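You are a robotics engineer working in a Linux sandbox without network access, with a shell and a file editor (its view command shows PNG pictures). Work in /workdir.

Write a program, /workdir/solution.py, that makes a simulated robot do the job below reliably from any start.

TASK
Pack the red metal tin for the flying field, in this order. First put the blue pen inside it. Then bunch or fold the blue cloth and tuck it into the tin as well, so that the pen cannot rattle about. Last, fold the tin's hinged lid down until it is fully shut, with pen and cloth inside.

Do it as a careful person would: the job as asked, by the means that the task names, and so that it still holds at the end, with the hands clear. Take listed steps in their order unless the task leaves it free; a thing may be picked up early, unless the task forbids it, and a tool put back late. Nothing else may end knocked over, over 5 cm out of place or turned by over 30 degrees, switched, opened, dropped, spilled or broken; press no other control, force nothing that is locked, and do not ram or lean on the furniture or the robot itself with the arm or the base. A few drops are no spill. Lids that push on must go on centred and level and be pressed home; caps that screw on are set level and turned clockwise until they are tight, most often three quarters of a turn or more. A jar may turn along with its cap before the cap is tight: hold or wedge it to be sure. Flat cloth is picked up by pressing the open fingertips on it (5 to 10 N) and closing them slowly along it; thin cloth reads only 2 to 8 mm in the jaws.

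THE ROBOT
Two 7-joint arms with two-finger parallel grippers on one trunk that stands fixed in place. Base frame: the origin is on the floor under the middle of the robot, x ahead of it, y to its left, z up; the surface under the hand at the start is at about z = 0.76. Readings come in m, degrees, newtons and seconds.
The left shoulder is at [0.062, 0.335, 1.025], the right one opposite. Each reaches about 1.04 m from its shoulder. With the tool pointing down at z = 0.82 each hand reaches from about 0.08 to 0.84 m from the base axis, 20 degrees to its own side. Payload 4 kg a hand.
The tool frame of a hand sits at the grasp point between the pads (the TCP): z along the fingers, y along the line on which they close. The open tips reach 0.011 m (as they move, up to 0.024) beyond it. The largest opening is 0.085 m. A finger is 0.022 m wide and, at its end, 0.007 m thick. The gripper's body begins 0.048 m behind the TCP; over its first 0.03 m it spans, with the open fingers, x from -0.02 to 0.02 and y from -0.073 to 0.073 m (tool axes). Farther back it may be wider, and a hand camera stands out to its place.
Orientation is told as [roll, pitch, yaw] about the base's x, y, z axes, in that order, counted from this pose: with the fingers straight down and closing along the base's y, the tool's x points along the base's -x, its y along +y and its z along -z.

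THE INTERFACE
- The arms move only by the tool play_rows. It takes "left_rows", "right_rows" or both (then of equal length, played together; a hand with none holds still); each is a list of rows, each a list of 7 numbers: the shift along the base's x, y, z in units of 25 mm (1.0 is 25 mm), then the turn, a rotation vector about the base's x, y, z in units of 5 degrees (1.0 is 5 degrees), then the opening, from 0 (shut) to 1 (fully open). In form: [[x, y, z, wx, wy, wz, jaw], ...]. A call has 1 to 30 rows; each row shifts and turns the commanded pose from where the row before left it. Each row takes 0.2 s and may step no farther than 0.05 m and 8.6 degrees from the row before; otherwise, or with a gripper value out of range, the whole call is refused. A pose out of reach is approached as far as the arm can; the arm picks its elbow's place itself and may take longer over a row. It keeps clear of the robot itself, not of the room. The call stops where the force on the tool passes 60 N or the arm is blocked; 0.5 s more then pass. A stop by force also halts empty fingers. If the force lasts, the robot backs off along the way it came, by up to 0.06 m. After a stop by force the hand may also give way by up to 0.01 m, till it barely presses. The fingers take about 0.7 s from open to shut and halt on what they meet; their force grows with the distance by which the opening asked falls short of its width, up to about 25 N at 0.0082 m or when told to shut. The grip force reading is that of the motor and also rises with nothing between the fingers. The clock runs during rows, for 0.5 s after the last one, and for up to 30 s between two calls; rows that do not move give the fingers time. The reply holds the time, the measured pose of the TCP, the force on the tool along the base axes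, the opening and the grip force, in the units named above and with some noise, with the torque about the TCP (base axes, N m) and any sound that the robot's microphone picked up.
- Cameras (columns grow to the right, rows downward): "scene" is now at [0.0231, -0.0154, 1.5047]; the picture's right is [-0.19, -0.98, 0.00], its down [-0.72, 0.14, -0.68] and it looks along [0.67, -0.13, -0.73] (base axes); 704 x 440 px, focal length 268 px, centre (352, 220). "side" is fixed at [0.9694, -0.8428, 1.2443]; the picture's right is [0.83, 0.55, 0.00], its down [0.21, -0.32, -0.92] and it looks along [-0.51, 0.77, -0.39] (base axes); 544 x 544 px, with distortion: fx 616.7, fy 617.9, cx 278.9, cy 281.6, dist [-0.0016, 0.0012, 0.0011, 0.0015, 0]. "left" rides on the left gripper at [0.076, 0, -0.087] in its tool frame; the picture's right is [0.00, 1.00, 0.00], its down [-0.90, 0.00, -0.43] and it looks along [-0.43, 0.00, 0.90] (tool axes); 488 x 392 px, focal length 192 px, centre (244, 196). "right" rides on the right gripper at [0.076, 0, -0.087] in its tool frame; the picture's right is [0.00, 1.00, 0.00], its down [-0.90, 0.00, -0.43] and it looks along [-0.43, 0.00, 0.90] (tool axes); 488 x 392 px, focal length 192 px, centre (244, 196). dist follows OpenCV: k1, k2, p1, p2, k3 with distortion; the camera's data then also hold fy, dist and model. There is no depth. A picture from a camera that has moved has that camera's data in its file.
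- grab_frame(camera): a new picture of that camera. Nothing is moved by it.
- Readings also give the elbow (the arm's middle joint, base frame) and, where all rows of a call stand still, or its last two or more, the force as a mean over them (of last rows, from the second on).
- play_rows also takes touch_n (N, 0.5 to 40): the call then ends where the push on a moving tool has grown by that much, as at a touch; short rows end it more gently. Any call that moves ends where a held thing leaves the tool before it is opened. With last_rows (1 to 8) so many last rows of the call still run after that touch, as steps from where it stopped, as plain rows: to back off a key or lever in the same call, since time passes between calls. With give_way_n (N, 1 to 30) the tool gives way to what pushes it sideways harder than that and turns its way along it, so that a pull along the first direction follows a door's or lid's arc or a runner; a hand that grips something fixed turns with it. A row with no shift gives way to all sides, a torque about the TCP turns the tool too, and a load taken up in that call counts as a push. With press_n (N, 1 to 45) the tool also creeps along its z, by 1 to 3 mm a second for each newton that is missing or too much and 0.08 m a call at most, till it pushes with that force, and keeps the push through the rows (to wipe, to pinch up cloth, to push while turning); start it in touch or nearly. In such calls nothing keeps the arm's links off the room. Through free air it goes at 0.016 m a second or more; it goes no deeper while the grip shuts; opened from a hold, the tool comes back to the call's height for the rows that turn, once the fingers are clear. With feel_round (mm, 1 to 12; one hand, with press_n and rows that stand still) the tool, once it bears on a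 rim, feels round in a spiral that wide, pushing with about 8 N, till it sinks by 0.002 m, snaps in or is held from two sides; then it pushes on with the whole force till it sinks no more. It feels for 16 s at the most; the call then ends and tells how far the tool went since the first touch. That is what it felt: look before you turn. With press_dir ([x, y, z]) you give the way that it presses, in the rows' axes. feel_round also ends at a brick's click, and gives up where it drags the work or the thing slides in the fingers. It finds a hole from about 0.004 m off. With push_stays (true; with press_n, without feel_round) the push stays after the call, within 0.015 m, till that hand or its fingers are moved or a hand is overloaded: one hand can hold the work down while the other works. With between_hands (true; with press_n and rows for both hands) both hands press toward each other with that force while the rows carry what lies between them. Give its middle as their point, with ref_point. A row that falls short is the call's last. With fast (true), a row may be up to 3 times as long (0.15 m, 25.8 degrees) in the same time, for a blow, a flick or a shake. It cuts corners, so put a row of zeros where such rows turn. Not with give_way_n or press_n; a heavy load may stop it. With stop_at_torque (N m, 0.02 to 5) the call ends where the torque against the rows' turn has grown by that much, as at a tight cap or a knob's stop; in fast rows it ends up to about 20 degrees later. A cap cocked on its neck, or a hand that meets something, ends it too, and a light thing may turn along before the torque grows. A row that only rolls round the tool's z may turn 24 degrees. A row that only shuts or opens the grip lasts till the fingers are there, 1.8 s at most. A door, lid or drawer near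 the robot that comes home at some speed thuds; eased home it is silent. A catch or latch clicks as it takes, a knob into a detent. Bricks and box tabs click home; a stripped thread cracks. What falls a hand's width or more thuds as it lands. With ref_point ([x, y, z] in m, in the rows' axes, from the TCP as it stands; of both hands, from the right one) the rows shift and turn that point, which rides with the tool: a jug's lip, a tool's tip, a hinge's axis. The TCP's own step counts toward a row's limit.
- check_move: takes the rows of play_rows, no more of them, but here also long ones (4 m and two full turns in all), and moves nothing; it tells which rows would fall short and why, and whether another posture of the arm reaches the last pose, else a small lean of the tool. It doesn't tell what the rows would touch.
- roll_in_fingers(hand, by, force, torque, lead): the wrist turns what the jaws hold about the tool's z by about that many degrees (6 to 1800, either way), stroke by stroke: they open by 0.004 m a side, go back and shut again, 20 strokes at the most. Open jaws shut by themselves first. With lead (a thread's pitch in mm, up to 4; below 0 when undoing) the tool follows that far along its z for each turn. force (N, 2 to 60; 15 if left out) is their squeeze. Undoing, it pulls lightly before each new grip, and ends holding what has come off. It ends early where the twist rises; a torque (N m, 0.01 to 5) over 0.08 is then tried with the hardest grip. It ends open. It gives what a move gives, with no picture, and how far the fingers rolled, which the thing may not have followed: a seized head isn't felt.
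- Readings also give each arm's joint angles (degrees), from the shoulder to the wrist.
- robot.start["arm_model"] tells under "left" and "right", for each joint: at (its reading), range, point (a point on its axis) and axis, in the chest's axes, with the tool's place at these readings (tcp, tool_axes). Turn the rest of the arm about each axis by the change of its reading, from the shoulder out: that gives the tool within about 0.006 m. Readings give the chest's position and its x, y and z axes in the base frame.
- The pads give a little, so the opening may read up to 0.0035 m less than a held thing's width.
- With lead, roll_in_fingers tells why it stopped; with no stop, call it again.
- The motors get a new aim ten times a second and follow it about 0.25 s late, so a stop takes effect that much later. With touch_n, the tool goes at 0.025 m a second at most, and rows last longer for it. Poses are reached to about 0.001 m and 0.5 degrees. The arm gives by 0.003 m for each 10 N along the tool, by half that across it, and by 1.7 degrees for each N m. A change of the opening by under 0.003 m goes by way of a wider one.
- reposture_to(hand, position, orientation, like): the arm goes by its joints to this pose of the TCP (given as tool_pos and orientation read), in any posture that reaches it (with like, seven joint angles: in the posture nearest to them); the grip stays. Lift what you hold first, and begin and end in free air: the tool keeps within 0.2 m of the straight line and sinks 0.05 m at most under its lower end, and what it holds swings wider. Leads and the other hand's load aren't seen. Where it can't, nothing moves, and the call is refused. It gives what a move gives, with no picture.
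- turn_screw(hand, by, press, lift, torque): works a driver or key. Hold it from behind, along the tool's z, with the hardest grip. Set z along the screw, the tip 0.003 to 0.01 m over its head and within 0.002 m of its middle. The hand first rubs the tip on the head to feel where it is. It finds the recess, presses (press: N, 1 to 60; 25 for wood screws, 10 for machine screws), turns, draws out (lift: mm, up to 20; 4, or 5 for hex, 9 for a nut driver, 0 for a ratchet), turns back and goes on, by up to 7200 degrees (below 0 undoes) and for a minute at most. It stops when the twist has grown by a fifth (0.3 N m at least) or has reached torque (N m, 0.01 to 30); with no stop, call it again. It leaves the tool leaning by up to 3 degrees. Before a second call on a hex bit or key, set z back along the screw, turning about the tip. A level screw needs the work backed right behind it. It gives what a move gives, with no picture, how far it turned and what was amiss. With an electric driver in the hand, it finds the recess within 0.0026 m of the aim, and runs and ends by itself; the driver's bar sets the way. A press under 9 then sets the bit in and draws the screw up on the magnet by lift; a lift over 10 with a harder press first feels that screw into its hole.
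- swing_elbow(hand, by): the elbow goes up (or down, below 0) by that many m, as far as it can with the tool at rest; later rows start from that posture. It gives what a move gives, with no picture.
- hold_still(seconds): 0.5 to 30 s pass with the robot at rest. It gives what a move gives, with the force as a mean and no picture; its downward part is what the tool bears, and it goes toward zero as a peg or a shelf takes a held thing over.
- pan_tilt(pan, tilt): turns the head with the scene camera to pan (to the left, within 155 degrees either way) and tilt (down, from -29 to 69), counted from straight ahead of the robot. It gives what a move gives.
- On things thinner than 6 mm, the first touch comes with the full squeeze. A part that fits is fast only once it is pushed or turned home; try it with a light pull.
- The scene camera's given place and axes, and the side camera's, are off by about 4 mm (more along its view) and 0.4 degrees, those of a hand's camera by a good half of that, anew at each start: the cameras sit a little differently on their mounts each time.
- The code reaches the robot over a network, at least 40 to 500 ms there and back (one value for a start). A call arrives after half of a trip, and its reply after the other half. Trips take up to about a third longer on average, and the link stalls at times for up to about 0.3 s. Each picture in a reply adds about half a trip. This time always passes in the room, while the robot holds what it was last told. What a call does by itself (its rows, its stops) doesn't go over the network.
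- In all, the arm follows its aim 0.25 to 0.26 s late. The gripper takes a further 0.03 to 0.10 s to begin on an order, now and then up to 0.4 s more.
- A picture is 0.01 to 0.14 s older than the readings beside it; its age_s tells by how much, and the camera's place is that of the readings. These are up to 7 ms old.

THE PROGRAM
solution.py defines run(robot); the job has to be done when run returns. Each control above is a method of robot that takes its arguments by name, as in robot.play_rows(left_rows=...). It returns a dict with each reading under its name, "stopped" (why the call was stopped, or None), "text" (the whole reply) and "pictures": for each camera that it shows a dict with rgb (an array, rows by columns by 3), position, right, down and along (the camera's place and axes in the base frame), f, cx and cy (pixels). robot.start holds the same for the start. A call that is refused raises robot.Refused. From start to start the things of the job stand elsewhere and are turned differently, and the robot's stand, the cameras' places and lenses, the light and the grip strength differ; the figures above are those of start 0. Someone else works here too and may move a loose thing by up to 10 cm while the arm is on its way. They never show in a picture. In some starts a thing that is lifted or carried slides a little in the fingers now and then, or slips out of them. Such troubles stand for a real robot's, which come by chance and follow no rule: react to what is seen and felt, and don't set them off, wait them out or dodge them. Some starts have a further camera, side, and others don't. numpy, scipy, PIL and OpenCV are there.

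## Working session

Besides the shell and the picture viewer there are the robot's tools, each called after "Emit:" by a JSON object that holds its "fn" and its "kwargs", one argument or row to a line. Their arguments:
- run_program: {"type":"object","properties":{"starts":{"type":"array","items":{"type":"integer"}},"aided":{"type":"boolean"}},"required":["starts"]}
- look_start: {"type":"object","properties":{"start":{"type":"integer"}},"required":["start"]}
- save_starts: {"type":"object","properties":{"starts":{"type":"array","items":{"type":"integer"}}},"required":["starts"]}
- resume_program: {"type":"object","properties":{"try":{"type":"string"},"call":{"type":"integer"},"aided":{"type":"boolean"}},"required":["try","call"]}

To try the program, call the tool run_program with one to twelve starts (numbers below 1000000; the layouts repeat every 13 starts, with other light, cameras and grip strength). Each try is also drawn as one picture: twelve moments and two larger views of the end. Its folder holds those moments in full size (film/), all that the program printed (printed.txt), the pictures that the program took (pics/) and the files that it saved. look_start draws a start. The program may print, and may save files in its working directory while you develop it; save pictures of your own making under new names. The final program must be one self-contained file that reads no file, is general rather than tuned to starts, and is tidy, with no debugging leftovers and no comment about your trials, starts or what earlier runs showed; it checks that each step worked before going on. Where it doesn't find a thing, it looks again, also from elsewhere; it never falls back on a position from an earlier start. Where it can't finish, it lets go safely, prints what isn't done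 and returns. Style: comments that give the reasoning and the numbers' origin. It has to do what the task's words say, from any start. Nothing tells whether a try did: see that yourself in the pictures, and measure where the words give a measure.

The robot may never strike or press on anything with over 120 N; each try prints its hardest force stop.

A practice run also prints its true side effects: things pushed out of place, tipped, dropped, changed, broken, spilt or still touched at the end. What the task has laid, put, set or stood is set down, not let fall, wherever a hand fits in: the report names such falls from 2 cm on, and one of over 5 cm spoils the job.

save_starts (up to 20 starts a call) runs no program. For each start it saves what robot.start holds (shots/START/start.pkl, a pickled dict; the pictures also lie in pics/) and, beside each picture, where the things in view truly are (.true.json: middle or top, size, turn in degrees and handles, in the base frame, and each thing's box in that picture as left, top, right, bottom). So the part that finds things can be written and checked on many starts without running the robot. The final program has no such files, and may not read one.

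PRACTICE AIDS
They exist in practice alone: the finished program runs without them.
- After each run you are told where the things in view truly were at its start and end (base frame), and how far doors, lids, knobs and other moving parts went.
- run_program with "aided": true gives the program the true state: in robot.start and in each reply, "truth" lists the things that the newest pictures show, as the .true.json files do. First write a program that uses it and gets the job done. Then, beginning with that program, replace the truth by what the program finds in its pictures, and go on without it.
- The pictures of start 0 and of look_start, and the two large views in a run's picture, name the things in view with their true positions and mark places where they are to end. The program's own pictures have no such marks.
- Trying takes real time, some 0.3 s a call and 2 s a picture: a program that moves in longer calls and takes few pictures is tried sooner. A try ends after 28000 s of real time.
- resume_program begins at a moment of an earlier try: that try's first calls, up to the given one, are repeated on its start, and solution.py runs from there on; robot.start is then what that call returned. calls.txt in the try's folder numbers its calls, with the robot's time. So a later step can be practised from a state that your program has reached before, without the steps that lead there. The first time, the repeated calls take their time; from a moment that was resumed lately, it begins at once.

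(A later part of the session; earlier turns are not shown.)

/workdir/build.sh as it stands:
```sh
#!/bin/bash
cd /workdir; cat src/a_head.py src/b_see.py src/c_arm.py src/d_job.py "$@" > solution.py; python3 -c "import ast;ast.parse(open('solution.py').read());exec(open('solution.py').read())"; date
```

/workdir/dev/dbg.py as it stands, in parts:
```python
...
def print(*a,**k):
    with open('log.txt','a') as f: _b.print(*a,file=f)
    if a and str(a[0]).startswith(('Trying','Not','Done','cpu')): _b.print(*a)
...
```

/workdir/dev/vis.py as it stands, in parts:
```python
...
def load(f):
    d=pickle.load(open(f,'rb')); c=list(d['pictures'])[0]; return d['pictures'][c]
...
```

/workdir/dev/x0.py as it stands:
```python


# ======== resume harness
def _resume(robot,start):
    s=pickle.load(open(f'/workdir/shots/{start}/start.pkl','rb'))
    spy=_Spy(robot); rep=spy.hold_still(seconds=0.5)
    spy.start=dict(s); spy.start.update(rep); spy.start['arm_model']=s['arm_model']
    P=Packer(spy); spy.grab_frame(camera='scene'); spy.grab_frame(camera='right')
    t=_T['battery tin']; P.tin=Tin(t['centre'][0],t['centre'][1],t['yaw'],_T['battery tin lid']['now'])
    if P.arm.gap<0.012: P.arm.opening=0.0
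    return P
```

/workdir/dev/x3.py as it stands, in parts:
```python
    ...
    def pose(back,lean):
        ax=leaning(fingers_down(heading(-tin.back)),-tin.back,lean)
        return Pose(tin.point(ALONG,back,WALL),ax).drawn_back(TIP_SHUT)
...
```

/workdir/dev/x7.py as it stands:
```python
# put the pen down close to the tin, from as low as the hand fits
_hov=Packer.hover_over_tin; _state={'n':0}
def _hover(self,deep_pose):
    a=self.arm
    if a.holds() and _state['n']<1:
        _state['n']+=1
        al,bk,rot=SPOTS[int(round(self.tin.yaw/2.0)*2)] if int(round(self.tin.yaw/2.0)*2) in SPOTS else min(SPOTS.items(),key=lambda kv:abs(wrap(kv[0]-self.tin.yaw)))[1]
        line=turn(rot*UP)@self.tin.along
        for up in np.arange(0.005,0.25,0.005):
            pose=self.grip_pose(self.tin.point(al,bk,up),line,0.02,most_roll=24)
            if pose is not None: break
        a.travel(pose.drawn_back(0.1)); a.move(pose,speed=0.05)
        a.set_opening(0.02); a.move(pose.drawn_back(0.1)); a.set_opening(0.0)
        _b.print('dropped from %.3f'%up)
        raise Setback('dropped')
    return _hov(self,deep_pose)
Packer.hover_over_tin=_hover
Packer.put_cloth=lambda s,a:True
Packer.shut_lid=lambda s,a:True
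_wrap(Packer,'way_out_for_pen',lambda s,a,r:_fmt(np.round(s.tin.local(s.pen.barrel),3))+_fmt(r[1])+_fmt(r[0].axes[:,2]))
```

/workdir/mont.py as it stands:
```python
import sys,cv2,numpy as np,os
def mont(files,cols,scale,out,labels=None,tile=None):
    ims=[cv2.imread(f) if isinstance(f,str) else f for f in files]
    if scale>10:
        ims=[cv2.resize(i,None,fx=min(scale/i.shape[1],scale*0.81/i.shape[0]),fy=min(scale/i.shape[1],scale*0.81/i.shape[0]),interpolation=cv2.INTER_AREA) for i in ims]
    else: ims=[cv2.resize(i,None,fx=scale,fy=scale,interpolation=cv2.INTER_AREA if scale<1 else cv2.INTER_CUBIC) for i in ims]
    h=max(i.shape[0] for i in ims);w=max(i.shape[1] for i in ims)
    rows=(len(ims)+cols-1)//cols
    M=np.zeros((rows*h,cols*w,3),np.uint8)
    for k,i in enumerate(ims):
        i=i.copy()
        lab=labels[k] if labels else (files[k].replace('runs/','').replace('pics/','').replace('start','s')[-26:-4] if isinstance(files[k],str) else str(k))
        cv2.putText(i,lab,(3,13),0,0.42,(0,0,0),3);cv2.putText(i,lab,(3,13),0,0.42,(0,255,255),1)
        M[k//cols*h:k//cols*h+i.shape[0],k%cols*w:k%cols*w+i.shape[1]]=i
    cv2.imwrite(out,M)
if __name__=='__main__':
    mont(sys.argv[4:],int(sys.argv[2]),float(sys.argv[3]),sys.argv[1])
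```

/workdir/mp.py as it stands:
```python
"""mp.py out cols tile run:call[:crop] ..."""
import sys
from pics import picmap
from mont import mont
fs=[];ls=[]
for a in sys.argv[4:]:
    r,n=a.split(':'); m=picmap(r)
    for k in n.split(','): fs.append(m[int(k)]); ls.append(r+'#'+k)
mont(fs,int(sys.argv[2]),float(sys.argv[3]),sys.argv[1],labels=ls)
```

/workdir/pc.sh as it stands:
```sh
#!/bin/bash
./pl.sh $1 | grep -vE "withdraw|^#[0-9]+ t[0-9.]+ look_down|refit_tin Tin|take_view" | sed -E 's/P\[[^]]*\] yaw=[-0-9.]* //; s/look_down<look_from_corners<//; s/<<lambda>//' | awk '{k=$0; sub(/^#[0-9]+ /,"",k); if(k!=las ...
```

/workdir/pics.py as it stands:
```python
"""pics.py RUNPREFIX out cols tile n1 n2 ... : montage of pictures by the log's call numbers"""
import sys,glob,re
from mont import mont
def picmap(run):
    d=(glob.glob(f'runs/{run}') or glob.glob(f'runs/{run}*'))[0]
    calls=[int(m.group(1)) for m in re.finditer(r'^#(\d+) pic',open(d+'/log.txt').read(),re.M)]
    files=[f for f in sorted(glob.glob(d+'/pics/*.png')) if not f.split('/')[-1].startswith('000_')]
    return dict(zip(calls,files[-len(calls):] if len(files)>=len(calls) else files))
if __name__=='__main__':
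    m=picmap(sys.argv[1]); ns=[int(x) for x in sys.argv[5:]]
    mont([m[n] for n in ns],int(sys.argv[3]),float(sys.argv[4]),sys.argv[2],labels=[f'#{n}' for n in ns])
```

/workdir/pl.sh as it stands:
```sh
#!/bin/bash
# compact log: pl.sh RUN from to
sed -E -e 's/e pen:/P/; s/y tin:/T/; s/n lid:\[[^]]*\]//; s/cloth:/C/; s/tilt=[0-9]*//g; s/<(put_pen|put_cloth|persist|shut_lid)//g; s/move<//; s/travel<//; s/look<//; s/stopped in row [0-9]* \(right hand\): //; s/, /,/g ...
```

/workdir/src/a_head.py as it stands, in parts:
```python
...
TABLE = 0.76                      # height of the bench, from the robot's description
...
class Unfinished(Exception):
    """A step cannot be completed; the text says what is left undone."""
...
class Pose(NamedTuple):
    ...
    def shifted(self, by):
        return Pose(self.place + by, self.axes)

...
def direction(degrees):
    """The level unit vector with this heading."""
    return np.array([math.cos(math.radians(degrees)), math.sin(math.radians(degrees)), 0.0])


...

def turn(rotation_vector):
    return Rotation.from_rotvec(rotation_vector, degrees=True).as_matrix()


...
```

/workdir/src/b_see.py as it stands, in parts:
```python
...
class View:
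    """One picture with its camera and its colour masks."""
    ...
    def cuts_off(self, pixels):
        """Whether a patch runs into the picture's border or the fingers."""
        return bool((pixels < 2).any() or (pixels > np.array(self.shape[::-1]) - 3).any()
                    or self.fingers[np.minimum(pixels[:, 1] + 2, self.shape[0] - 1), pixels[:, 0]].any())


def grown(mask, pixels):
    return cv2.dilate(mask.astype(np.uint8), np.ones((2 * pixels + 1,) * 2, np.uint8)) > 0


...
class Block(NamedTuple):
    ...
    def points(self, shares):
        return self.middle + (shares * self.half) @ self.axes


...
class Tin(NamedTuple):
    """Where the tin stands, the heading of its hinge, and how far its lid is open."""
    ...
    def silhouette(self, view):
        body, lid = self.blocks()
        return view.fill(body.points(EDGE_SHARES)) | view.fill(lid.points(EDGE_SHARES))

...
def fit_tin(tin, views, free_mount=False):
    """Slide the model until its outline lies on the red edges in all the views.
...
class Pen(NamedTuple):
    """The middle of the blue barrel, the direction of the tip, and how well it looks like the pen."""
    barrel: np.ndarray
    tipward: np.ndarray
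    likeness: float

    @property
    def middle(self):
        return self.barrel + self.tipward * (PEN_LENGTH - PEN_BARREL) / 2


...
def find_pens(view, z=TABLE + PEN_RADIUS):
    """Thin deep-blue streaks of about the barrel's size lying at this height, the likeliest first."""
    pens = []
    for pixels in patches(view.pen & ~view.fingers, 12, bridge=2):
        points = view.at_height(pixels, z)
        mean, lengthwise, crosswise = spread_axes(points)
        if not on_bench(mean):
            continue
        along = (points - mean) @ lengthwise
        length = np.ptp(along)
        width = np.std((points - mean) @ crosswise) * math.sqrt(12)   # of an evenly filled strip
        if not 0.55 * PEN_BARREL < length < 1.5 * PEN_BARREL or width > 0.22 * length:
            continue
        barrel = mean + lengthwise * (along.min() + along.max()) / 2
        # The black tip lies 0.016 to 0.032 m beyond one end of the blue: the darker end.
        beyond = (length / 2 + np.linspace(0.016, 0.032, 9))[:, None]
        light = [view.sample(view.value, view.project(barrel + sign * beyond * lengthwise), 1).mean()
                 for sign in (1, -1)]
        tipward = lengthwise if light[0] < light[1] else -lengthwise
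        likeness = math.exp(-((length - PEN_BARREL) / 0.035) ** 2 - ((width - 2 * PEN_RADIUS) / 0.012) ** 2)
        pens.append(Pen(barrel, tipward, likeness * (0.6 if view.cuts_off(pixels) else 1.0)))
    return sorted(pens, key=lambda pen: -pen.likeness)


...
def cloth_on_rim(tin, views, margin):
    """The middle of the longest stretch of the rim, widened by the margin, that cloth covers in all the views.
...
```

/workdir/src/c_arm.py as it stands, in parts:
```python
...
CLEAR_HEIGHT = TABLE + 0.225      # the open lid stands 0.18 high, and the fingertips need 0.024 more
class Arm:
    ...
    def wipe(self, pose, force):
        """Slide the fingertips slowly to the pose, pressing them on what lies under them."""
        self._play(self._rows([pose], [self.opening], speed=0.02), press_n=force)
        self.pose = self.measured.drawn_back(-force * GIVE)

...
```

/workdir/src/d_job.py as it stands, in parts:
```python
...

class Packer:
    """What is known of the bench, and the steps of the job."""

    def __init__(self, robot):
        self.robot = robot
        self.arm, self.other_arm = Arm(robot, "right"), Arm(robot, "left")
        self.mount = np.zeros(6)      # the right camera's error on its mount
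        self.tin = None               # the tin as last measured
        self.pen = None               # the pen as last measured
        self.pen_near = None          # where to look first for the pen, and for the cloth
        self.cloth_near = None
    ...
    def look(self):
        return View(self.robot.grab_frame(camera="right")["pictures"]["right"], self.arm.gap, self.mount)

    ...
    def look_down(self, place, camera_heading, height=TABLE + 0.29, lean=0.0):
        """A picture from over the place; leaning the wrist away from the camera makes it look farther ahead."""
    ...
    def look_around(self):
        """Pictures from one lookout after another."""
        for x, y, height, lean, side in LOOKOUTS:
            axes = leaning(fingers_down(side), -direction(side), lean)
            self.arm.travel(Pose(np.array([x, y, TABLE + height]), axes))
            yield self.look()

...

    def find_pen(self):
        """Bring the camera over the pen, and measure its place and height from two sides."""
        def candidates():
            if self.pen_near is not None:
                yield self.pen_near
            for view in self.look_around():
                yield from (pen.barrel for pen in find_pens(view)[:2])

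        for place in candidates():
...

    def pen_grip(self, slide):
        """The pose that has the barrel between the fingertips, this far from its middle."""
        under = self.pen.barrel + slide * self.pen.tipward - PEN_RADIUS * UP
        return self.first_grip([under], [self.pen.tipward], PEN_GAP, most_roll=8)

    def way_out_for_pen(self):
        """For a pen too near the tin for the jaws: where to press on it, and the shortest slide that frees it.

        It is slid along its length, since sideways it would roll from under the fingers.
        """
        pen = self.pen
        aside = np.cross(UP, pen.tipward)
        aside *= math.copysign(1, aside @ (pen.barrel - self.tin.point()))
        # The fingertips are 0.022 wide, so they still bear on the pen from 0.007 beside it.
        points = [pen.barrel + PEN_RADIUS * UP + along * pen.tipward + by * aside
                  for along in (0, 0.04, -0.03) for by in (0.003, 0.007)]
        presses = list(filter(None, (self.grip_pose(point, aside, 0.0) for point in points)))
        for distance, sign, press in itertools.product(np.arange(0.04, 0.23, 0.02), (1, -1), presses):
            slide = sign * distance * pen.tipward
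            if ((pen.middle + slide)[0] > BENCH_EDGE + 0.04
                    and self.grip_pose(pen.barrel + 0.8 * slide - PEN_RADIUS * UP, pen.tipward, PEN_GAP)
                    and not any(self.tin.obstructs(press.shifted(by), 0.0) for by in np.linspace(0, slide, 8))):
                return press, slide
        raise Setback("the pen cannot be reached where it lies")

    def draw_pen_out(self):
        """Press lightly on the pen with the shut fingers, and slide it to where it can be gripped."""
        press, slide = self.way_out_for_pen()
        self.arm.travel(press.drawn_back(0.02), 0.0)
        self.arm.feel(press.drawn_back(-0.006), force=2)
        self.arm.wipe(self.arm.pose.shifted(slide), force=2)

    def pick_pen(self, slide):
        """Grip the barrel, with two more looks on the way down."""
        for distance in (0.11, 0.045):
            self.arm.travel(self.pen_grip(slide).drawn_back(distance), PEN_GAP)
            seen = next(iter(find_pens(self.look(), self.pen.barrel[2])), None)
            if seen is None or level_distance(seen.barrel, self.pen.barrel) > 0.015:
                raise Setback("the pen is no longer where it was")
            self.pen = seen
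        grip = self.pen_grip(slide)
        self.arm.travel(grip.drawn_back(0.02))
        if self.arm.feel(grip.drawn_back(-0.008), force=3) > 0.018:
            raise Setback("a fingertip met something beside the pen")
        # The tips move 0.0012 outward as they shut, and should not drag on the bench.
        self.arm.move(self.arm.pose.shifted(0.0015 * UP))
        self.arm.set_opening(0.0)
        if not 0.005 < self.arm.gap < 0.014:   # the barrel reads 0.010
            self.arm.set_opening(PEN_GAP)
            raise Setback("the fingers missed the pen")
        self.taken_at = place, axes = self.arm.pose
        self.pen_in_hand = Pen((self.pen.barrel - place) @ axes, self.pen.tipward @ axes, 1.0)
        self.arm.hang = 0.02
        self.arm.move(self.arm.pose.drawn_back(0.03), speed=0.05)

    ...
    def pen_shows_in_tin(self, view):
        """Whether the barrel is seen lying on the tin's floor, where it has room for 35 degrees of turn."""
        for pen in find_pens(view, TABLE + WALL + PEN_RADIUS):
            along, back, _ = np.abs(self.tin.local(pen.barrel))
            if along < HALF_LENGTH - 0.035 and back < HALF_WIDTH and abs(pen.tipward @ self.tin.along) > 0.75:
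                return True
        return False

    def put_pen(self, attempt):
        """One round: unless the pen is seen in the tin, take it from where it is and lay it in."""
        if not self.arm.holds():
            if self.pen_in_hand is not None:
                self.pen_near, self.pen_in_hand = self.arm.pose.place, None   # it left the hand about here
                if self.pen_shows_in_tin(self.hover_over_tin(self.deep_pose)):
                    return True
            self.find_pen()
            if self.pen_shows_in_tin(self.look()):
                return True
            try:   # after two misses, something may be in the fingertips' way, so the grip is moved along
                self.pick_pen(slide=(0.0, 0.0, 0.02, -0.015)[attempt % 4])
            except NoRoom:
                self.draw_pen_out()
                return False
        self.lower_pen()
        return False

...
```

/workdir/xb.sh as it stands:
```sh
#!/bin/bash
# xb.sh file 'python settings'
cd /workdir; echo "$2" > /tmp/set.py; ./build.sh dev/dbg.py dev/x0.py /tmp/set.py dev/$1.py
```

```bash
cd /workdir && python3 - <<'EOF'
p='src/d_job.py'; s=open(p).read()
old=s[s.index('    def find_pen(self):'):s.index('    def pen_grip(self, slide):')]
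new='''    def sight_pen(self, place):
        """Pairs of a view and the pen in it, the best first, from stands about the place.

        The tin may hide the pen from one side, so the camera moves on until it has seen all of the barrel twice.
        """
        outward, sightings = self.arm.outward(place), []
        for ahead, aside, lean in PEN_STANDS:
            view = self.look_down(place + ahead * direction(outward) + aside * direction(outward + 90),
                                  outward, CLEAR_HEIGHT + 0.02, lean)
            pen = next((pen for pen in find_pens(view) if pen.likeness > 0.3), None)
            if pen is not None:
                sightings.append((view, pen))
                place = pen.barrel
            if sum(seen.whole for _, seen in sightings) == 2:
                break
        return sorted(sightings, key=lambda pair: (pair[1].whole, pair[1].likeness), reverse=True)

    def find_pen(self):
        """Measure the pen's place and height; gives the view that shows it best."""
        def candidates():
            if self.pen_near is not None:
                yield self.pen_near
            for view in self.look_around():
                yield from (pen.barrel for pen in find_pens(view)[:2])

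        sightings = next(filter(None, map(self.sight_pen, candidates())), None)
        if sightings is None:
            raise Unfinished("the pen was not found")
        best_view, self.pen = sightings[0]
        rays = [(view.eye, pen.barrel) for view, pen in sightings if pen.whole]
        # Two rays give the height to about 0.004; only a clear rise counts as lying on something.
        if len(rays) == 2 and TABLE + 0.013 < (z := meeting_point(*rays)[2]) < TABLE + 0.1:
            self.pen = next(iter(find_pens(best_view, z)), self.pen)
        self.pen_near = self.pen.barrel
        return best_view

'''
s=s.replace(old,new)
s=s.replace('''            self.find_pen()
            if self.pen_shows_in_tin(self.look()):
''','''            if self.pen_shows_in_tin(self.find_pen()):
''')
s=s.replace('''        self.arm.wipe(self.arm.pose.shifted(slide), force=2)
''','''        self.arm.wipe(self.arm.pose.shifted(slide), force=3)
        self.pen_near = self.pen.barrel + slide
''')
s=s.replace('''

class Packer:''','''
# Stands for a close look at the pen, as (farther out, to the left, lean). From the first two,
# standing back and leaning, the camera sees to the far side of the bench.
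PEN_STANDS = ((-0.08, 0.05, 15), (-0.08, -0.05, 15), (0.0, 0.06, 0), (0.0, -0.06, 0), (0.06, 0.0, 0))


class Packer:''',1)
s=s.replace("self.pen_in_hand = Pen((self.pen.barrel - place) @ axes, self.pen.tipward @ axes, 1.0)","self.pen_in_hand = self.pen._replace(barrel=(self.pen.barrel - place) @ axes, tipward=self.pen.tipward @ axes)")
open(p,'w').write(s)

p='src/b_see.py'; s=open(p).read()
s=s.replace('''    """The middle of the blue barrel, the direction of the tip, and how well it looks like the pen."""
    barrel: np.ndarray
    tipward: np.ndarray
    likeness: float
''','''    """The middle of the blue barrel, the direction of the tip, how like the pen it is, and whether all of it shows."""
    barrel: np.ndarray
    tipward: np.ndarray
    likeness: float
    whole: bool
''')
s=s.replace('''        pens.append(Pen(barrel, tipward, likeness * (0.6 if view.cuts_off(pixels) else 1.0)))
''','''        whole = length > 0.085 and not view.cuts_off(pixels)   # blur takes up to 0.009 off the length
        pens.append(Pen(barrel, tipward, likeness * (0.6 if view.cuts_off(pixels) else 1.0), whole))
''')
open(p,'w').write(s)

p='src/a_head.py'; s=open(p).read()
s=s.replace('''def turn(rotation_vector):''','''def meeting_point(line, other_line):
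    """The point of a line that is nearest to another; each line is given by two points."""
    (a, b), (c, d) = line, other_line
    return a + (b - a) * np.linalg.lstsq(np.column_stack([b - a, c - d]), c - a, rcond=None)[0][0]


def turn(rotation_vector):''')
open(p,'w').write(s)
EOF
python3 --version; sed -i 's/a.move(pose.drawn_back(0.1)); a.set_opening(0.0)/a.move(a.nearest_reachable(pose.drawn_back(0.1)),exact=False); a.set_opening(0.0)/' dev/x7.py
./xb.sh x7 'SPOTS={-9:(0.03,-0.06,0),163:(0.0,-0.062,0),49:(0.115,0.0,90),91:(0.0,-0.06,0)}'; python3 -c "import solution"
```

```text
Python 3.13.15
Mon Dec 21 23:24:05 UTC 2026
```

Emit:
{"fn": "run_program", "kwargs": {
  "starts": [15,20,14],
  "aided": true
}}

```text
start 15: the program ran to its end; ended at 158 s after 78 calls; force stops 0; side effects: none; picture: runs/028_start15/film.png
truly, at the start (base frame, m): blue pen middle [0.808, -0.251, 0.765], turned -163.0 degrees; battery tin middle [0.452, 0.035, 0.793], turned 163.0 degrees; lint-free cloth middle [0.402, -0.327, 0.761]; battery tin lid middle [0.434, -0.024, 0.878], turned to 102.0 degrees (shut 0.0, open 102.0); third propeller nut middle [0.578, -0.455, 0.869], turned -90.0 degrees; third motor middle [0.578, -0.455, 0.834], turned to 0.0 degrees (shut 0.0, open 360.0); bench scale tare button middle [0.566, 0.216, 0.779], slid to -0.0 (shut 0.0, open 0.002); servo tester mains cord middle [0.644, 0.149, 0.77]; servo tester mains plug middle [0.685, 0.11, 0.785], turned -90.0 degrees; bench scale middle [0.645, 0.265, 0.769], turned -90.0 degrees; usb supply plug middle [0.63, -0.14, 0.783], turned -90.0 degrees; yellow battery power plug middle [0.717, -0.491, 0.825], turned -6.0 degrees; red battery lead middle [0.74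, -0.43, 0.809]; black battery lead middle [0.734, -0.431, 0.803]; drone power socket middle [0.715, -0.512, 0.828], turned -6.0 degrees; cell checker middle [0.675, -0.025, 0.77], turned -78.0 degrees
truly, at the end (base frame, m): blue pen middle [0.444, 0.012, 0.768], turned 161.0 degrees; battery tin middle [0.452, 0.034, 0.793], turned 163.0 degrees; lint-free cloth middle [0.402, -0.327, 0.761]; battery tin lid middle [0.434, -0.025, 0.878], turned to 102.0 degrees (shut 0.0, open 102.0); bench scale tare button middle [0.566, 0.216, 0.779], slid to -0.0 (shut 0.0, open 0.002); servo tester mains plug middle [0.685, 0.11, 0.785], turned -90.0 degrees; servo tester mains cord middle [0.644, 0.149, 0.77]; cell checker middle [0.675, -0.025, 0.77], turned -78.0 degrees; usb supply plug middle [0.63, -0.14, 0.783], turned -90.0 degrees; bench scale middle [0.645, 0.265, 0.769], turned -90.0 degrees
truly, parts that move: battery tin lid turns from 0 (shut) to 102 (open) degrees: 102 at the start, 102 to 102 on the way, 102 at the end; third motor turns from 0 (shut) to 360 (open) degrees: 0 at the start, 0 to 0 on the way, 0 at the end; bench scale tare button slides from 0 (shut) to 2 (open) mm: -0 at the start, -0 to -0 on the way, -0 at the end; servo tester knob turns from 0 (shut) to 180 (open) degrees: 90 at the start, 90 to 90 on the way, 90 at the end; servo tester switch turns from -22 (shut) to 22 (open) degrees: -22 at the start, -22 to -22 on the way, -22 at the end; notebook cover turns from 0 (shut) to 180 (open) degrees: -0 at the start, -0 to -0 on the way, -0 at the end; top drawer unit drawer slides from 0 (shut) to 455 (open) mm: 0 at the start, 0 to 0 on the way, 0 at the end
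dropped from 0.065
Trying again: dropped.
Done: the pen and the cloth are in the tin, and its lid is shut.
cpu 5.481104343

start 20: the program ran to its end; ended at 156 s after 73 calls; force stops 0; side effects: none; picture: runs/028_start20/film.png
truly, at the start (base frame, m): blue pen middle [0.809, -0.351, 0.765], turned -163.0 degrees; battery tin middle [0.503, -0.16, 0.793], turned 49.0 degrees; lint-free cloth middle [0.402, -0.427, 0.761]; battery tin lid middle [0.456, -0.119, 0.878], turned to 102.0 degrees (shut 0.0, open 102.0); servo tester mains plug middle [0.685, 0.01, 0.785], turned -90.0 degrees; third propeller nut middle [0.578, -0.555, 0.869], turned -90.0 degrees; bench scale tare button middle [0.566, 0.116, 0.779], slid to -0.0 (shut 0.0, open 0.002); servo tester mains cord middle [0.644, 0.049, 0.77]; third motor middle [0.578, -0.555, 0.834], turned to 0.0 degrees (shut 0.0, open 360.0); cell checker middle [0.675, -0.125, 0.77], turned -78.0 degrees; usb supply plug middle [0.63, -0.24, 0.783], turned -90.0 degrees; bench scale middle [0.645, 0.165, 0.769], turned -90.0 degrees; servo tester knob middle [0.78, 0.022, 0.786], turned to 90.0 degrees (shut 0.0, open 180.0); servo tester switch middle [0.775, 0.065, 0.791], turned to -22.0 degrees (shut -22.0, open 22.0); servo tester middle [0.78, 0.022, 0.771], turned -90.0 degrees; fireproof charging mat middle [0.775, -0.105, 0.762], turned -90.0 degrees
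truly, at the end (base frame, m): blue pen middle [0.492, -0.145, 0.768], turned 46.0 degrees; battery tin middle [0.503, -0.16, 0.793], turned 49.0 degrees; lint-free cloth middle [0.402, -0.427, 0.761]; battery tin lid middle [0.456, -0.119, 0.878], turned to 102.0 degrees (shut 0.0, open 102.0); usb supply plug middle [0.63, -0.24, 0.783], turned -90.0 degrees; cell checker middle [0.675, -0.125, 0.77], turned -78.0 degrees; servo tester mains plug middle [0.685, 0.01, 0.785], turned -90.0 degrees; servo tester mains cord middle [0.644, 0.049, 0.77]; fireproof charging mat middle [0.775, -0.105, 0.762], turned -90.0 degrees; bench scale tare button middle [0.566, 0.116, 0.779], slid to -0.0 (shut 0.0, open 0.002); third propeller nut middle [0.578, -0.555, 0.869], turned -90.0 degrees
truly, parts that move: battery tin lid turns from 0 (shut) to 102 (open) degrees: 102 at the start, 102 to 102 on the way, 102 at the end; bench scale tare button slides from 0 (shut) to 2 (open) mm: -0 at the start, -0 to -0 on the way, -0 at the end; third motor turns from 0 (shut) to 360 (open) degrees: 0 at the start, 0 to 0 on the way, 0 at the end; servo tester knob turns from 0 (shut) to 180 (open) degrees: 90 at the start, 90 to 90 on the way, 90 at the end; servo tester switch turns from -22 (shut) to 22 (open) degrees: -22 at the start, -22 to -22 on the way, -22 at the end; notebook cover turns from 0 (shut) to 180 (open) degrees: -0 at the start, -0 to -0 on the way, -0 at the end; top drawer unit drawer slides from 0 (shut) to 455 (open) mm: 0 at the start, 0 to 0 on the way, 0 at the end
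dropped from 0.065
Trying again: dropped.
Done: the pen and the cloth are in the tin, and its lid is shut.
cpu 5.031802387

start 14: the program ran to its end; ended at 212 s after 95 calls; force stops 0; side effects: none; picture: runs/028_start14/film.png
truly, at the start (base frame, m): blue pen middle [0.809, -0.251, 0.765], turned -163.0 degrees; battery tin middle [0.332, -0.087, 0.793], turned 91.0 degrees; lint-free cloth middle [0.402, -0.327, 0.761]; battery tin lid middle [0.27, -0.088, 0.878], turned to 102.0 degrees (shut 0.0, open 102.0); third propeller nut middle [0.578, -0.455, 0.869], turned -90.0 degrees; third motor middle [0.578, -0.455, 0.834], turned to 0.0 degrees (shut 0.0, open 360.0); bench scale tare button middle [0.566, 0.216, 0.779], slid to -0.0 (shut 0.0, open 0.002); servo tester mains plug middle [0.685, 0.11, 0.785], turned -90.0 degrees; servo tester mains cord middle [0.644, 0.149, 0.77]; usb supply plug middle [0.63, -0.14, 0.783], turned -90.0 degrees; cell checker middle [0.675, -0.025, 0.77], turned -78.0 degrees
truly, at the end (base frame, m): blue pen middle [0.315, -0.082, 0.768], turned -87.0 degrees; battery tin middle [0.332, -0.087, 0.793], turned 91.0 degrees; lint-free cloth middle [0.402, -0.327, 0.761]; battery tin lid middle [0.27, -0.088, 0.878], turned to 102.0 degrees (shut 0.0, open 102.0); usb supply plug middle [0.63, -0.14, 0.783], turned -90.0 degrees
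truly, parts that move: battery tin lid turns from 0 (shut) to 102 (open) degrees: 102 at the start, 102 to 102 on the way, 102 at the end; third motor turns from 0 (shut) to 360 (open) degrees: 0 at the start, 0 to 0 on the way, 0 at the end; bench scale tare button slides from 0 (shut) to 2 (open) mm: -0 at the start, -0 to -0 on the way, -0 at the end; notebook cover turns from 0 (shut) to 180 (open) degrees: -0 at the start, -0 to -0 on the way, -0 at the end; second motor turns from 0 (shut) to 360 (open) degrees: 0 at the start, 0 to 0 on the way, 0 at the end; servo tester knob turns from 0 (shut) to 180 (open) degrees: 90 at the start, 90 to 90 on the way, 90 at the end; top drawer unit drawer slides from 0 (shut) to 455 (open) mm: 0 at the start, 0 to 0 on the way, 0 at the end
dropped from 0.065
Trying again: dropped.
Done: the pen and the cloth are in the tin, and its lid is shut.
cpu 6.554385331000001
```

```bash
cd /workdir && grep -E "way_out|Trying|find_pen Pen" runs/028_start14/log.txt | cut -c1-150; ./xb.sh x1 'START=8;DROP=None;LID=True'
```

```text
   => find_pen Pen(mid [ 0.8086 -0.2515  0.765 ],-163.4,0.96)
Trying again: dropped.
   => find_pen Pen(mid [ 0.386  -0.0696  0.765 ],-87.5,0.94)
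   => way_out_for_pen [-0.005 -0.057  0.005][ 0.0062 -0.1399 -0.    ][-0.2754 -0.0122 -0.9613]
   => find_pen Pen(mid [ 0.3905 -0.1111  0.765 ],-92.4,0.95)
   => way_out_for_pen [-0.047 -0.059  0.005][-0.0043 -0.0999 -0.    ][-0.139   0.0059 -0.9903]
   => find_pen Pen(mid [ 0.3876 -0.1465  0.765 ],-93.3,0.95)
   => way_out_for_pen [-0.082 -0.056  0.005][-0.0023 -0.0399 -0.    ][-0.2076  0.0121 -0.9781]
   => find_pen Pen(mid [ 0.3871 -0.1647  0.765 ],-95.3,0.98)
   => way_out_for_pen [-0.1   -0.055  0.005][-0.0037 -0.0398 -0.    ][-0.207   0.0193 -0.9781]
   => find_pen Pen(mid [ 0.3853 -0.1827  0.765 ],-94.7,0.98)
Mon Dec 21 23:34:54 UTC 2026
```

Emit:
{"fn": "resume_program", "kwargs": {
  "try": "016_start8",
  "call": 54,
  "aided": true
}}

```text
start 8: the program ran to its end; ended at 234 s after 48 calls; force stops 0; side effects: none; picture: runs/029_start8/film.png
truly, at the start (base frame, m): blue pen middle [0.808, -0.351, 0.765], turned -163.0 degrees; battery tin middle [0.394, -0.187, 0.793], turned 82.0 degrees; lint-free cloth middle [0.402, -0.427, 0.761]; battery tin lid middle [0.333, -0.179, 0.878], turned to 102.0 degrees (shut 0.0, open 102.0); third propeller nut middle [0.578, -0.555, 0.869], turned -90.0 degrees; third motor middle [0.578, -0.555, 0.834], turned to 0.0 degrees (shut 0.0, open 360.0); radio module middle [0.669, -0.705, 0.844], turned -40.0 degrees; drone power socket middle [0.715, -0.612, 0.828], turned -6.0 degrees; yellow battery power plug middle [0.717, -0.591, 0.825], turned -6.0 degrees; gyro board middle [0.742, -0.667, 0.837], turned -40.0 degrees; drone return lead middle [0.722, -0.648, 0.806]; bench scale tare button middle [0.566, 0.116, 0.779], slid to -0.0 (shut 0.0, open 0.002); black battery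 lead middle [0.734, -0.531, 0.803]; fourth propeller nut middle [0.605, -0.872, 0.869], turned -90.0 degrees; red battery lead middle [0.74, -0.53, 0.809]; red drone lead middle [0.728, -0.649, 0.806]
truly, at the end (base frame, m): battery tin middle [0.393, -0.187, 0.793], turned 82.0 degrees; lint-free cloth middle [0.392, -0.194, 0.773]; battery tin lid middle [0.398, -0.188, 0.828], turned to -0.0 degrees (shut 0.0, open 102.0); bench scale tare button middle [0.566, 0.116, 0.779], slid to -0.0 (shut 0.0, open 0.002); servo tester mains cord middle [0.644, 0.049, 0.77]; usb supply plug middle [0.63, -0.24, 0.783], turned -90.0 degrees; servo tester mains plug middle [0.685, 0.01, 0.785], turned -90.0 degrees; cell checker middle [0.675, -0.125, 0.77], turned -78.0 degrees; bench scale middle [0.645, 0.165, 0.769], turned -90.0 degrees
truly, parts that move: battery tin lid turns from 0 (shut) to 102 (open) degrees: 102 at the start, -0 to 102 on the way, -0 at the end; third motor turns from 0 (shut) to 360 (open) degrees: 0 at the start, 0 to 0 on the way, 0 at the end; bench scale tare button slides from 0 (shut) to 2 (open) mm: -0 at the start, -0 to -0 on the way, -0 at the end; top drawer unit drawer slides from 0 (shut) to 455 (open) mm: 0 at the start, 0 to 0 on the way, 0 at the end; notebook cover turns from 0 (shut) to 180 (open) degrees: -0 at the start, -0 to -0 on the way, -0 at the end; servo tester knob turns from 0 (shut) to 180 (open) degrees: 90 at the start, 90 to 90 on the way, 90 at the end
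```

```bash
cd /workdir && ./pc.sh 029_start8 | cut -c1-170 | tail -50; cat runs/029_start8/printed.txt | tail -3
```

```text
#1 t128.0 _resume r [0.3669,-0.0638,1.0156] [0,-11,172] F [-0.2,1.1,-0.2] g 0.0179 0 
#2 pic scene _resume T[0.394,-0.187,0.793] yaw=82.0 now=102.0 C-3,13,24 58,-31,6 83,44,3 -41,67,61 -74,-1,17 top68
#3 _resume T[0.394,-0.187,0.793] yaw=82.0 now=102.0 C-3,13,24 58,-31,6 83,44,3 -41,67,61 -74,-1,17 top68
#5 look_down<find_tin T[0.394,-0.187,0.793] yaw=82.0 now=102.0 C-3,13,24 58,-31,6 83,44,3 -41,67,61 -74,-1,17 top68
 => find_tin Tin(0.3923,-0.1874,82.3,100.7)[-0.0002 0.0005 -0.0002 0.0597 -0.0782 -0.0335]
#8 t144.5 travel r [0.3664,-0.062,1.0147] [0,-11,172] F [0.4,0.5,-0.4] g 0.0179 0 
 => on_rim (-0.006,) {} [-0.038 0.04 ]
 => on_rim () {'margin': 0.003} None
 => share 0.44
#13 t154.6 tuck_cloth r [0.4046,-0.2256,0.8865] [0,-20,172] F [-0.5,-0.1,-0.7] g 0.0 32 
#14 tuck_cloth T[0.394,-0.187,0.793] yaw=82.0 now=102.0 C-3,13,24 58,-31,6 83,44,3 -41,67,61 -74,-1,17 top68
#15 t158.9 feel<tuck_cloth r [0.3724,-0.2251,0.8079] [0,-20,172] F [0.1,-0.3,0.5] g 0.0 32 
#16 t160.6 feel<tuck_cloth r [0.3698,-0.2245,0.8007] [0,-20,172] F [0.3,0.4,2.4] g 0.0 33 TOUCH 
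#17 t162.6 wipe<tuck_cloth r [0.3953,-0.2266,0.7965] [0,0,172] F [-0.7,-0.2,0.2] g 0.0 33 
 => on_rim (-0.006,) {} [-0.044 0.04 ]
 => on_rim () {'margin': 0.003} None
 => share 0.50
#23 t174.6 tuck_cloth r [0.4036,-0.2262,0.8882] [4,-20,171] F [-0.1,0.4,-0.6] g 0.0 33 
#24 tuck_cloth T[0.394,-0.187,0.793] yaw=82.0 now=102.0 C-3,9,21 58,-32,5 83,43,3 -49,56,65 -77,-13,16 top68
#25 t178.9 feel<tuck_cloth r [0.3739,-0.2266,0.8079] [4,-20,171] F [0.3,-0.5,-0.5] g 0.0 32 
#26 t180.7 feel<tuck_cloth r [0.3705,-0.2273,0.7988] [4,-20,171] F [0.4,-0.4,1.3] g 0.0 33 TOUCH 
#27 t182.8 wipe<tuck_cloth r [0.3936,-0.2327,0.7941] [0,0,172] F [-0.4,-0.1,-0.1] g 0.0 33 
 => on_rim (-0.006,) {} None
 => on_rim () {'margin': 0.003} None
 => share 0.55
 => pens [Pen(mid [ 0.3627 -0.1248 0.7675],-97.6,0.26)]
 => pen_shows_in_tin True
 => pens []
 => pen_shows_in_tin False
#33 t196.0 swing_lid r [0.3145,-0.177,1.0149] [4,0,-98] F [-0.2,-0.4,0.6] g 0.032 0 
#34 swing_lid T[0.394,-0.187,0.793] yaw=82.0 now=102.0 C-7,0,13 61,-37,5 82,44,3 -94,42,25 -89,-33,15 top35
#35 t199.7 feel<swing_lid r [0.3197,-0.1789,0.9455] [4,0,-98] F [0.2,-0.6,-0.1] g 0.032 0 
#36 t206.4 swing_lid r [0.4432,-0.1949,0.8693] [-29,0,-98] F [0.5,-0.2,0.1] g 0.0358 1 
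#37 t207.6 swing_lid r [0.4443,-0.1953,0.859] [-31,0,-98] F [1.5,-0.3,-0.6] g 0.0406 1 
#38 t213.0 swing_lid r [0.4445,-0.1946,0.8426] [-35,0,-98] F [-0.5,0.3,0.3] g 0.0442 0 
#39 t214.3 set_opening<swing_lid r [0.4446,-0.1949,0.8427] [-35,0,-98] F [-0.1,0.0,0.2] g 0.0644 0 
#40 t216.3 swing_lid r [0.478,-0.1998,0.8925] [-35,0,-98] F [0.1,-0.2,-0.7] g 0.0644 0 
#42 t221.0 press_lid r [0.4111,-0.1909,0.884] [0,0,-98] F [-0.5,0.4,1.0] g 0.0001 32 
#43 t224.1 feel<press_lid r [0.413,-0.1912,0.8533] [0,0,-98] F [-0.7,-0.3,0.3] g 0.0001 31 TOUCH 
 => on_rim () {'margin': 0.004} None
```

```bash
cd /workdir && sed -i 's/pen.barrel + 0.8 \* slide/pen.barrel + 0.7 * slide/' src/d_job.py && ./xb.sh x1 'START=3;DROP=(0.085,0.02,-0.04);LID=True'
```

```text
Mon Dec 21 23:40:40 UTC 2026
```

Emit:
{"fn": "resume_program", "kwargs": {
  "try": "009_start3",
  "call": 43,
  "aided": true
}}

```text
start 3: the program ran to its end; ended at 211 s after 47 calls; force stops 0; side effects: none; picture: runs/030_start3/film.png
truly, at the start (base frame, m): blue pen middle [0.808, -0.351, 0.765], turned -163.0 degrees; battery tin middle [0.373, 0.035, 0.793], turned -150.0 degrees; lint-free cloth middle [0.402, -0.427, 0.761]; battery tin lid middle [0.404, -0.019, 0.878], turned to 102.0 degrees (shut 0.0, open 102.0); usb supply plug middle [0.63, -0.24, 0.783], turned -90.0 degrees; third propeller nut middle [0.578, -0.555, 0.869], turned -90.0 degrees; third motor middle [0.578, -0.555, 0.834], turned to 0.0 degrees (shut 0.0, open 360.0); bench scale tare button middle [0.566, 0.116, 0.779], slid to -0.0 (shut 0.0, open 0.002); cell checker middle [0.675, -0.125, 0.77], turned -78.0 degrees; servo tester mains cord middle [0.644, 0.049, 0.77]; servo tester mains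 plug middle [0.685, 0.01, 0.785], turned -90.0 degrees; yellow note pad middle [0.741, -0.396, 0.763], turned 73.0 degrees; bench scale middle [0.645, 0.165, 0.769], turned -90.0 degrees
truly, at the end (base frame, m): blue pen middle [0.387, 0.01, 0.768], turned -155.0 degrees; battery tin middle [0.373, 0.034, 0.793], turned -150.0 degrees; lint-free cloth middle [0.386, 0.034, 0.776]; battery tin lid middle [0.371, 0.038, 0.828], turned to -0.0 degrees (shut 0.0, open 102.0); bench scale tare button middle [0.566, 0.116, 0.779], slid to -0.0 (shut 0.0, open 0.002); servo tester mains cord middle [0.644, 0.049, 0.77]
truly, parts that move: battery tin lid turns from 0 (shut) to 102 (open) degrees: 102 at the start, -0 to 102 on the way, -0 at the end; third motor turns from 0 (shut) to 360 (open) degrees: 0 at the start, 0 to 0 on the way, 0 at the end; bench scale tare button slides from 0 (shut) to 2 (open) mm: -0 at the start, -0 to -0 on the way, -0 at the end; notebook cover turns from 0 (shut) to 180 (open) degrees: -0 at the start, -0 to -0 on the way, -0 at the end; second motor turns from 0 (shut) to 360 (open) degrees: 0 at the start, 0 to 0 on the way, 0 at the end; servo tester switch turns from -22 (shut) to 22 (open) degrees: -22 at the start, -22 to -22 on the way, -22 at the end; servo tester knob turns from 0 (shut) to 180 (open) degrees: 90 at the start, 90 to 90 on the way, 90 at the end; top drawer unit drawer slides from 0 (shut) to 455 (open) mm: 0 at the start, 0 to 0 on the way, 0 at the end
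```

```bash
cd /workdir && ./pc.sh 030_start3 | cut -c1-170 | grep -vE "swing_lid|press_lid" | tail -36; ./xb.sh x1 'START=3;DROP=(0,-0.02,-0.05);LID="first"'
```

```text
#1 t105.9 _resume r [0.3582,0.0591,0.9851] [12,0,-150] F [-0.1,0.3,-0.4] g 0.0028 31 
#2 pic scene _resume T[0.373,0.035,0.793] yaw=-150.0 now=102.0 C0,-30,181 -78,-9,164 -62,-63,164 65,-71,179 47,11,142 top218
#3 _resume T[0.373,0.035,0.793] yaw=-150.0 now=102.0 C0,-30,181 -78,-9,164 -61,-63,164 66,-70,179 47,11,142 top218
#4 t107.5 move r [0.294,-0.0023,0.9457] [12,0,-150] F [-0.3,-0.2,-0.3] g 0.0028 30 
#5 t108.6 set_opening r [0.2941,-0.0023,0.9458] [12,0,-150] F [-0.2,0.8,0.1] g 0.02 0 
#7 look_down<find_tin T[0.373,0.035,0.793] yaw=-150.0 now=102.0 C84,-2,35 15,11,11 30,-40,14 139,-11,1 124,45,6 top74
 => find_tin Tin(0.3735,0.0333,209.7,100.4)[ 0.0002 -0.0004 0.0052 0.0614 -0.0404 -0.0191]
#10 t124.2 travel r [0.2946,-0.0013,0.9436] [12,0,-150] F [-0.8,-0.1,-0.1] g 0.02 0 
 => on_rim (-0.006,) {} [0.092 0.008]
 => on_rim () {'margin': 0.003} [0.101 0.002]
 => share 0.26
#15 t136.8 gather_cloth<pick_cloth_from_rim r [0.2789,-0.0019,0.8692] [0,0,-150] F [-0.3,0.0,0.3] g 0.0501 0 
#16 t139.2 feel<gather_cloth<pick_cloth_from_rim r [0.2804,-0.0017,0.8482] [0,0,-150] F [-0.1,-0.5,-0.5] g 0.0501 0 TOUCH 
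#17 t144.8 gather<gather_cloth<pick_cloth_from_rim r [0.2807,-0.0019,0.8513] [0,0,-151] F [-0.8,0.4,6.8] g 0.0035 31 
#18 t146.7 gather_cloth<pick_cloth_from_rim r [0.2794,-0.0016,0.8977] [0,0,-151] F [-0.7,1.0,1.2] g 0.0035 31 
#22 t152.7 set_into_tin r [0.3623,0.0526,0.9057] [12,0,-150] F [-0.2,-0.5,1.1] g 0.0035 31 
#23 set_into_tin T[0.373,0.035,0.793] yaw=-150.0 now=102.0 C-7,-14,96 -67,8,50 -65,-40,65 69,-14,96 51,17,76 top137
#24 t156.6 feel<set_into_tin r [0.3722,0.0383,0.8308] [12,0,-150] F [-0.2,-0.1,-1.0] g 0.0035 31 
#25 t159.4 feel<set_into_tin r [0.3801,0.0259,0.8016] [12,0,-150] F [-0.4,-0.1,-0.5] g 0.0035 31 
#26 t160.5 set_opening<set_into_tin r [0.3798,0.0257,0.8014] [12,0,-150] F [0.7,-0.4,0.1] g 0.0188 0 
 => on_rim (-0.006,) {} None
 => on_rim () {'margin': 0.003} None
 => share 0.43
 => pens []
 => pen_shows_in_tin False
 => on_rim () {'margin': 0.004} None
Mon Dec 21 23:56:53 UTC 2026
```

Emit:
{"fn": "resume_program", "kwargs": {
  "try": "009_start3",
  "call": 43,
  "aided": true
}}

```text
start 3: the program ran to its end; ended at 163 s after 26 calls; force stops 0; side effects: none; picture: runs/031_start3/film.png
truly, at the start (base frame, m): blue pen middle [0.808, -0.351, 0.765], turned -163.0 degrees; battery tin middle [0.373, 0.035, 0.793], turned -150.0 degrees; lint-free cloth middle [0.402, -0.427, 0.761]; battery tin lid middle [0.404, -0.019, 0.878], turned to 102.0 degrees (shut 0.0, open 102.0); usb supply plug middle [0.63, -0.24, 0.783], turned -90.0 degrees; third propeller nut middle [0.578, -0.555, 0.869], turned -90.0 degrees; third motor middle [0.578, -0.555, 0.834], turned to 0.0 degrees (shut 0.0, open 360.0); bench scale tare button middle [0.566, 0.116, 0.779], slid to -0.0 (shut 0.0, open 0.002); cell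 checker middle [0.675, -0.125, 0.77], turned -78.0 degrees; servo tester mains cord middle [0.644, 0.049, 0.77]; servo tester mains plug middle [0.685, 0.01, 0.785], turned -90.0 degrees; yellow note pad middle [0.741, -0.396, 0.763], turned 73.0 degrees; bench scale middle [0.645, 0.165, 0.769], turned -90.0 degrees
truly, at the end (base frame, m): blue pen middle [0.382, 0.02, 0.768], turned -151.0 degrees; battery tin middle [0.373, 0.035, 0.793], turned -150.0 degrees; lint-free cloth middle [0.341, 0.078, 0.807]; battery tin lid middle [0.371, 0.039, 0.829], turned to 0.9 degrees (shut 0.0, open 102.0); bench scale tare button middle [0.566, 0.116, 0.779], slid to -0.0 (shut 0.0, open 0.002); servo tester mains cord middle [0.644, 0.049, 0.77]
truly, parts that move: battery tin lid turns from 0 (shut) to 102 (open) degrees: 102 at the start, 0.7 to 102 on the way, 0.9 at the end; third motor turns from 0 (shut) to 360 (open) degrees: 0 at the start, 0 to 0 on the way, 0 at the end; bench scale tare button slides from 0 (shut) to 2 (open) mm: -0 at the start, -0 to -0 on the way, -0 at the end; servo tester switch turns from -22 (shut) to 22 (open) degrees: -22 at the start, -22 to -22 on the way, -22 at the end; servo tester knob turns from 0 (shut) to 180 (open) degrees: 90 at the start, 90 to 90 on the way, 90 at the end; top drawer unit drawer slides from 0 (shut) to 455 (open) mm: 0 at the start, 0 to 0 on the way, 0 at the end
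```

```bash
cd /workdir && ./pl.sh 031_start3 | cut -c1-190 | tail -14; cat runs/031_start3/printed.txt | tail -5; python3 mp.py v/m1.png 2 488 031_start3:$(grep -oP '^#\K\d+(?= pic)' runs/031_start3/log.txt | tail -2 | paste -sd,)
```

```text
#15 t137.4 swing_lid r [0.3486,0.0793,0.8566] [32,0,-151] F [-0.7,1.5,-0.3] g 0.0407 0 
#16 t142.8 swing_lid r [0.3486,0.0793,0.8403] [35,0,-151] F [0.1,0.1,0.1] g 0.0446 0 
#17 t144.1 set_opening<swing_lid r [0.3485,0.0793,0.8402] [35,0,-151] F [0.2,-0.4,0.3] g 0.0645 0 
#18 t145.9 swing_lid r [0.3308,0.1088,0.8897] [35,0,-151] F [0.0,0.2,-0.3] g 0.0645 0 
#19 t147.3 withdraw<press_lid r [0.3183,0.1332,0.9281] [35,0,-151] F [0.6,-0.4,-1.0] g 0.0645 0 
#20 t150.4 press_lid r [0.3632,0.0511,0.8811] [0,0,-150] F [0.3,-0.1,0.6] g 0.0001 23 
#21 t153.3 feel<press_lid r [0.3647,0.0513,0.8544] [0,0,-151] F [-1.0,-0.6,0.7] g 0.0001 23 TOUCH thud
#22 t155.1 withdraw<look_down<take_views r [0.3648,0.0523,0.9296] [0,0,-150] F [0.4,-0.8,0.4] g 0.0001 22 
#23 t159.4 look_down<take_views<watch_tin r [0.5312,-0.0001,0.9859] [0,11,-61] F [0.2,-0.1,-0.4] g 0.0001 23 
#24 look_down<take_views<watch_tin<look_from_corners P[0.382,0.02,0.768] yaw=-151.0 T[0.373,0.035,0.793] yaw=-150.0 now=0.9 C6,-53,47 -94,-27,48 -88,-52,64 93,-72,27 87,-29,26 top68
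#25 t162.7 look_down<take_views<watch_tin r [0.2896,-0.0584,1.0148] [0,-11,-61] F [0.7,-0.4,0.0] g 0.0001 23 
#26 look_down<take_views<watch_tin<look_from_corners P[0.382,0.02,0.768] yaw=-151.0 T[0.373,0.035,0.793] yaw=-150.0 now=0.9 C6,-53,47 -94,-27,48 -88,-52,64 93,-72,27 87,-29,26 top68
 => refit_tin Tin(0.3729,0.0341,209.5,1.3) match 0.96 0.97
 => on_rim () {'margin': 0.004} None
```

View /workdir/v/m1.png

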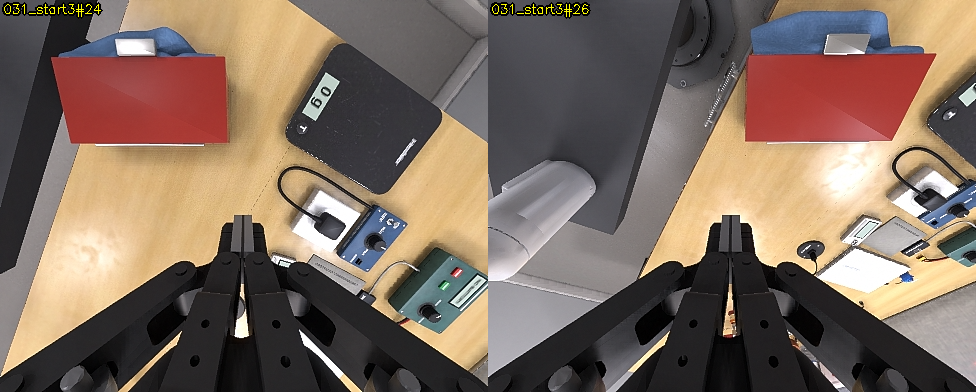

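```bash
cd /workdir && cat > dev/shutchk.py <<'EOF'
import sys,re,glob,json,os
sys.path.insert(0,'/workdir')
exec(''.join(open(f'/workdir/src/{n}.py').read() for n in('a_head','b_see')))
from pics import picmap
from PIL import Image
for d in sorted(glob.glob('/workdir/runs/0*_start*')):
    if not os.path.exists(d+'/log.txt'): continue
    r=os.path.basename(d); gap=0.0
    try: m=picmap(r)
    except Exception as e: continue
    row=[]
    for l in open(d+'/log.txt'):
        g=re.search(r' g ([0-9.]+) ',l)
        if g: gap=float(g.group(1))
        k=re.match(r'#(\d+) pic right .*y tin:\[([^]]*)\] yaw=([-0-9.]+).* now=([-0-9.]+)',l)
        if k and int(k.group(1)) in m and float(k.group(4))<6:
            f=m[int(k.group(1))]; j=json.load(open(f[:-4]+'.json')); j['rgb']=np.array(Image.open(f).convert('RGB'))
            v=View(j,gap); c=[float(x) for x in k.group(2).split(',')]
            tin=fit_tin(Tin(c[0],c[1],float(k.group(3)),float(k.group(4))),[v])[0]
            s=tin.silhouette(v)
            row.append('lid%s:'%k.group(4)+''.join('X' if cloth_on_rim(tin,[v],mg) else '.' for mg in(0.004,0.006,0.008,0.012))+' n=%d'%(v.cloth&grown(s,6)).sum())
    if row: print(r,*row[:8])
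EOF
python3 dev/shutchk.py
```

```text
009_start10 lid-0.0:.... n=0 lid-0.0:.... n=0
009_start11 lid-0.0:.... n=0 lid-0.0:.... n=0
009_start2 lid-0.0:.... n=0 lid-0.0:.... n=0
009_start3 lid-0.0:.... n=0 lid-0.0:.... n=0
010_start2 lid-0.0:.... n=0 lid-0.0:.... n=0
015_start3 lid-0.0:.... n=0 lid-0.0:.... n=0
016_start0 lid-0.0:.... n=0 lid-0.0:.... n=0
016_start4 lid-0.0:.... n=0 lid-0.0:.... n=0
016_start6 lid-0.0:.... n=0 lid-0.0:.... n=0
016_start7 lid0.0:.... n=0 lid0.0:.... n=0
016_start8 lid3.4:.XXX n=124 lid3.4:..XX n=106 lid3.4:.XXX n=118 lid2.2:.XXX n=96 lid2.2:.XXX n=83 lid2.2:.XXX n=109 lid1.7:.XXX n=85 lid1.7:.XXX n=77
023_start2 lid-0.0:.... n=0 lid-0.0:.... n=0
023_start5 lid-0.0:.... n=0 lid-0.0:.... n=0
023_start7 lid-0.0:.... n=0 lid-0.0:.... n=0
023_start8 lid-0.0:.... n=0 lid-0.0:.... n=0
024_start7 lid4.6:XXXX n=82 lid1.2:XXXX n=93 lid-0.0:XXXX n=61
029_start8 lid-0.0:.... n=0 lid-0.0:.... n=0
030_start3 lid-0.0:.... n=0 lid-0.0:.... n=0
031_start3 lid0.9:..XX n=479 lid0.9:.XXX n=218
```

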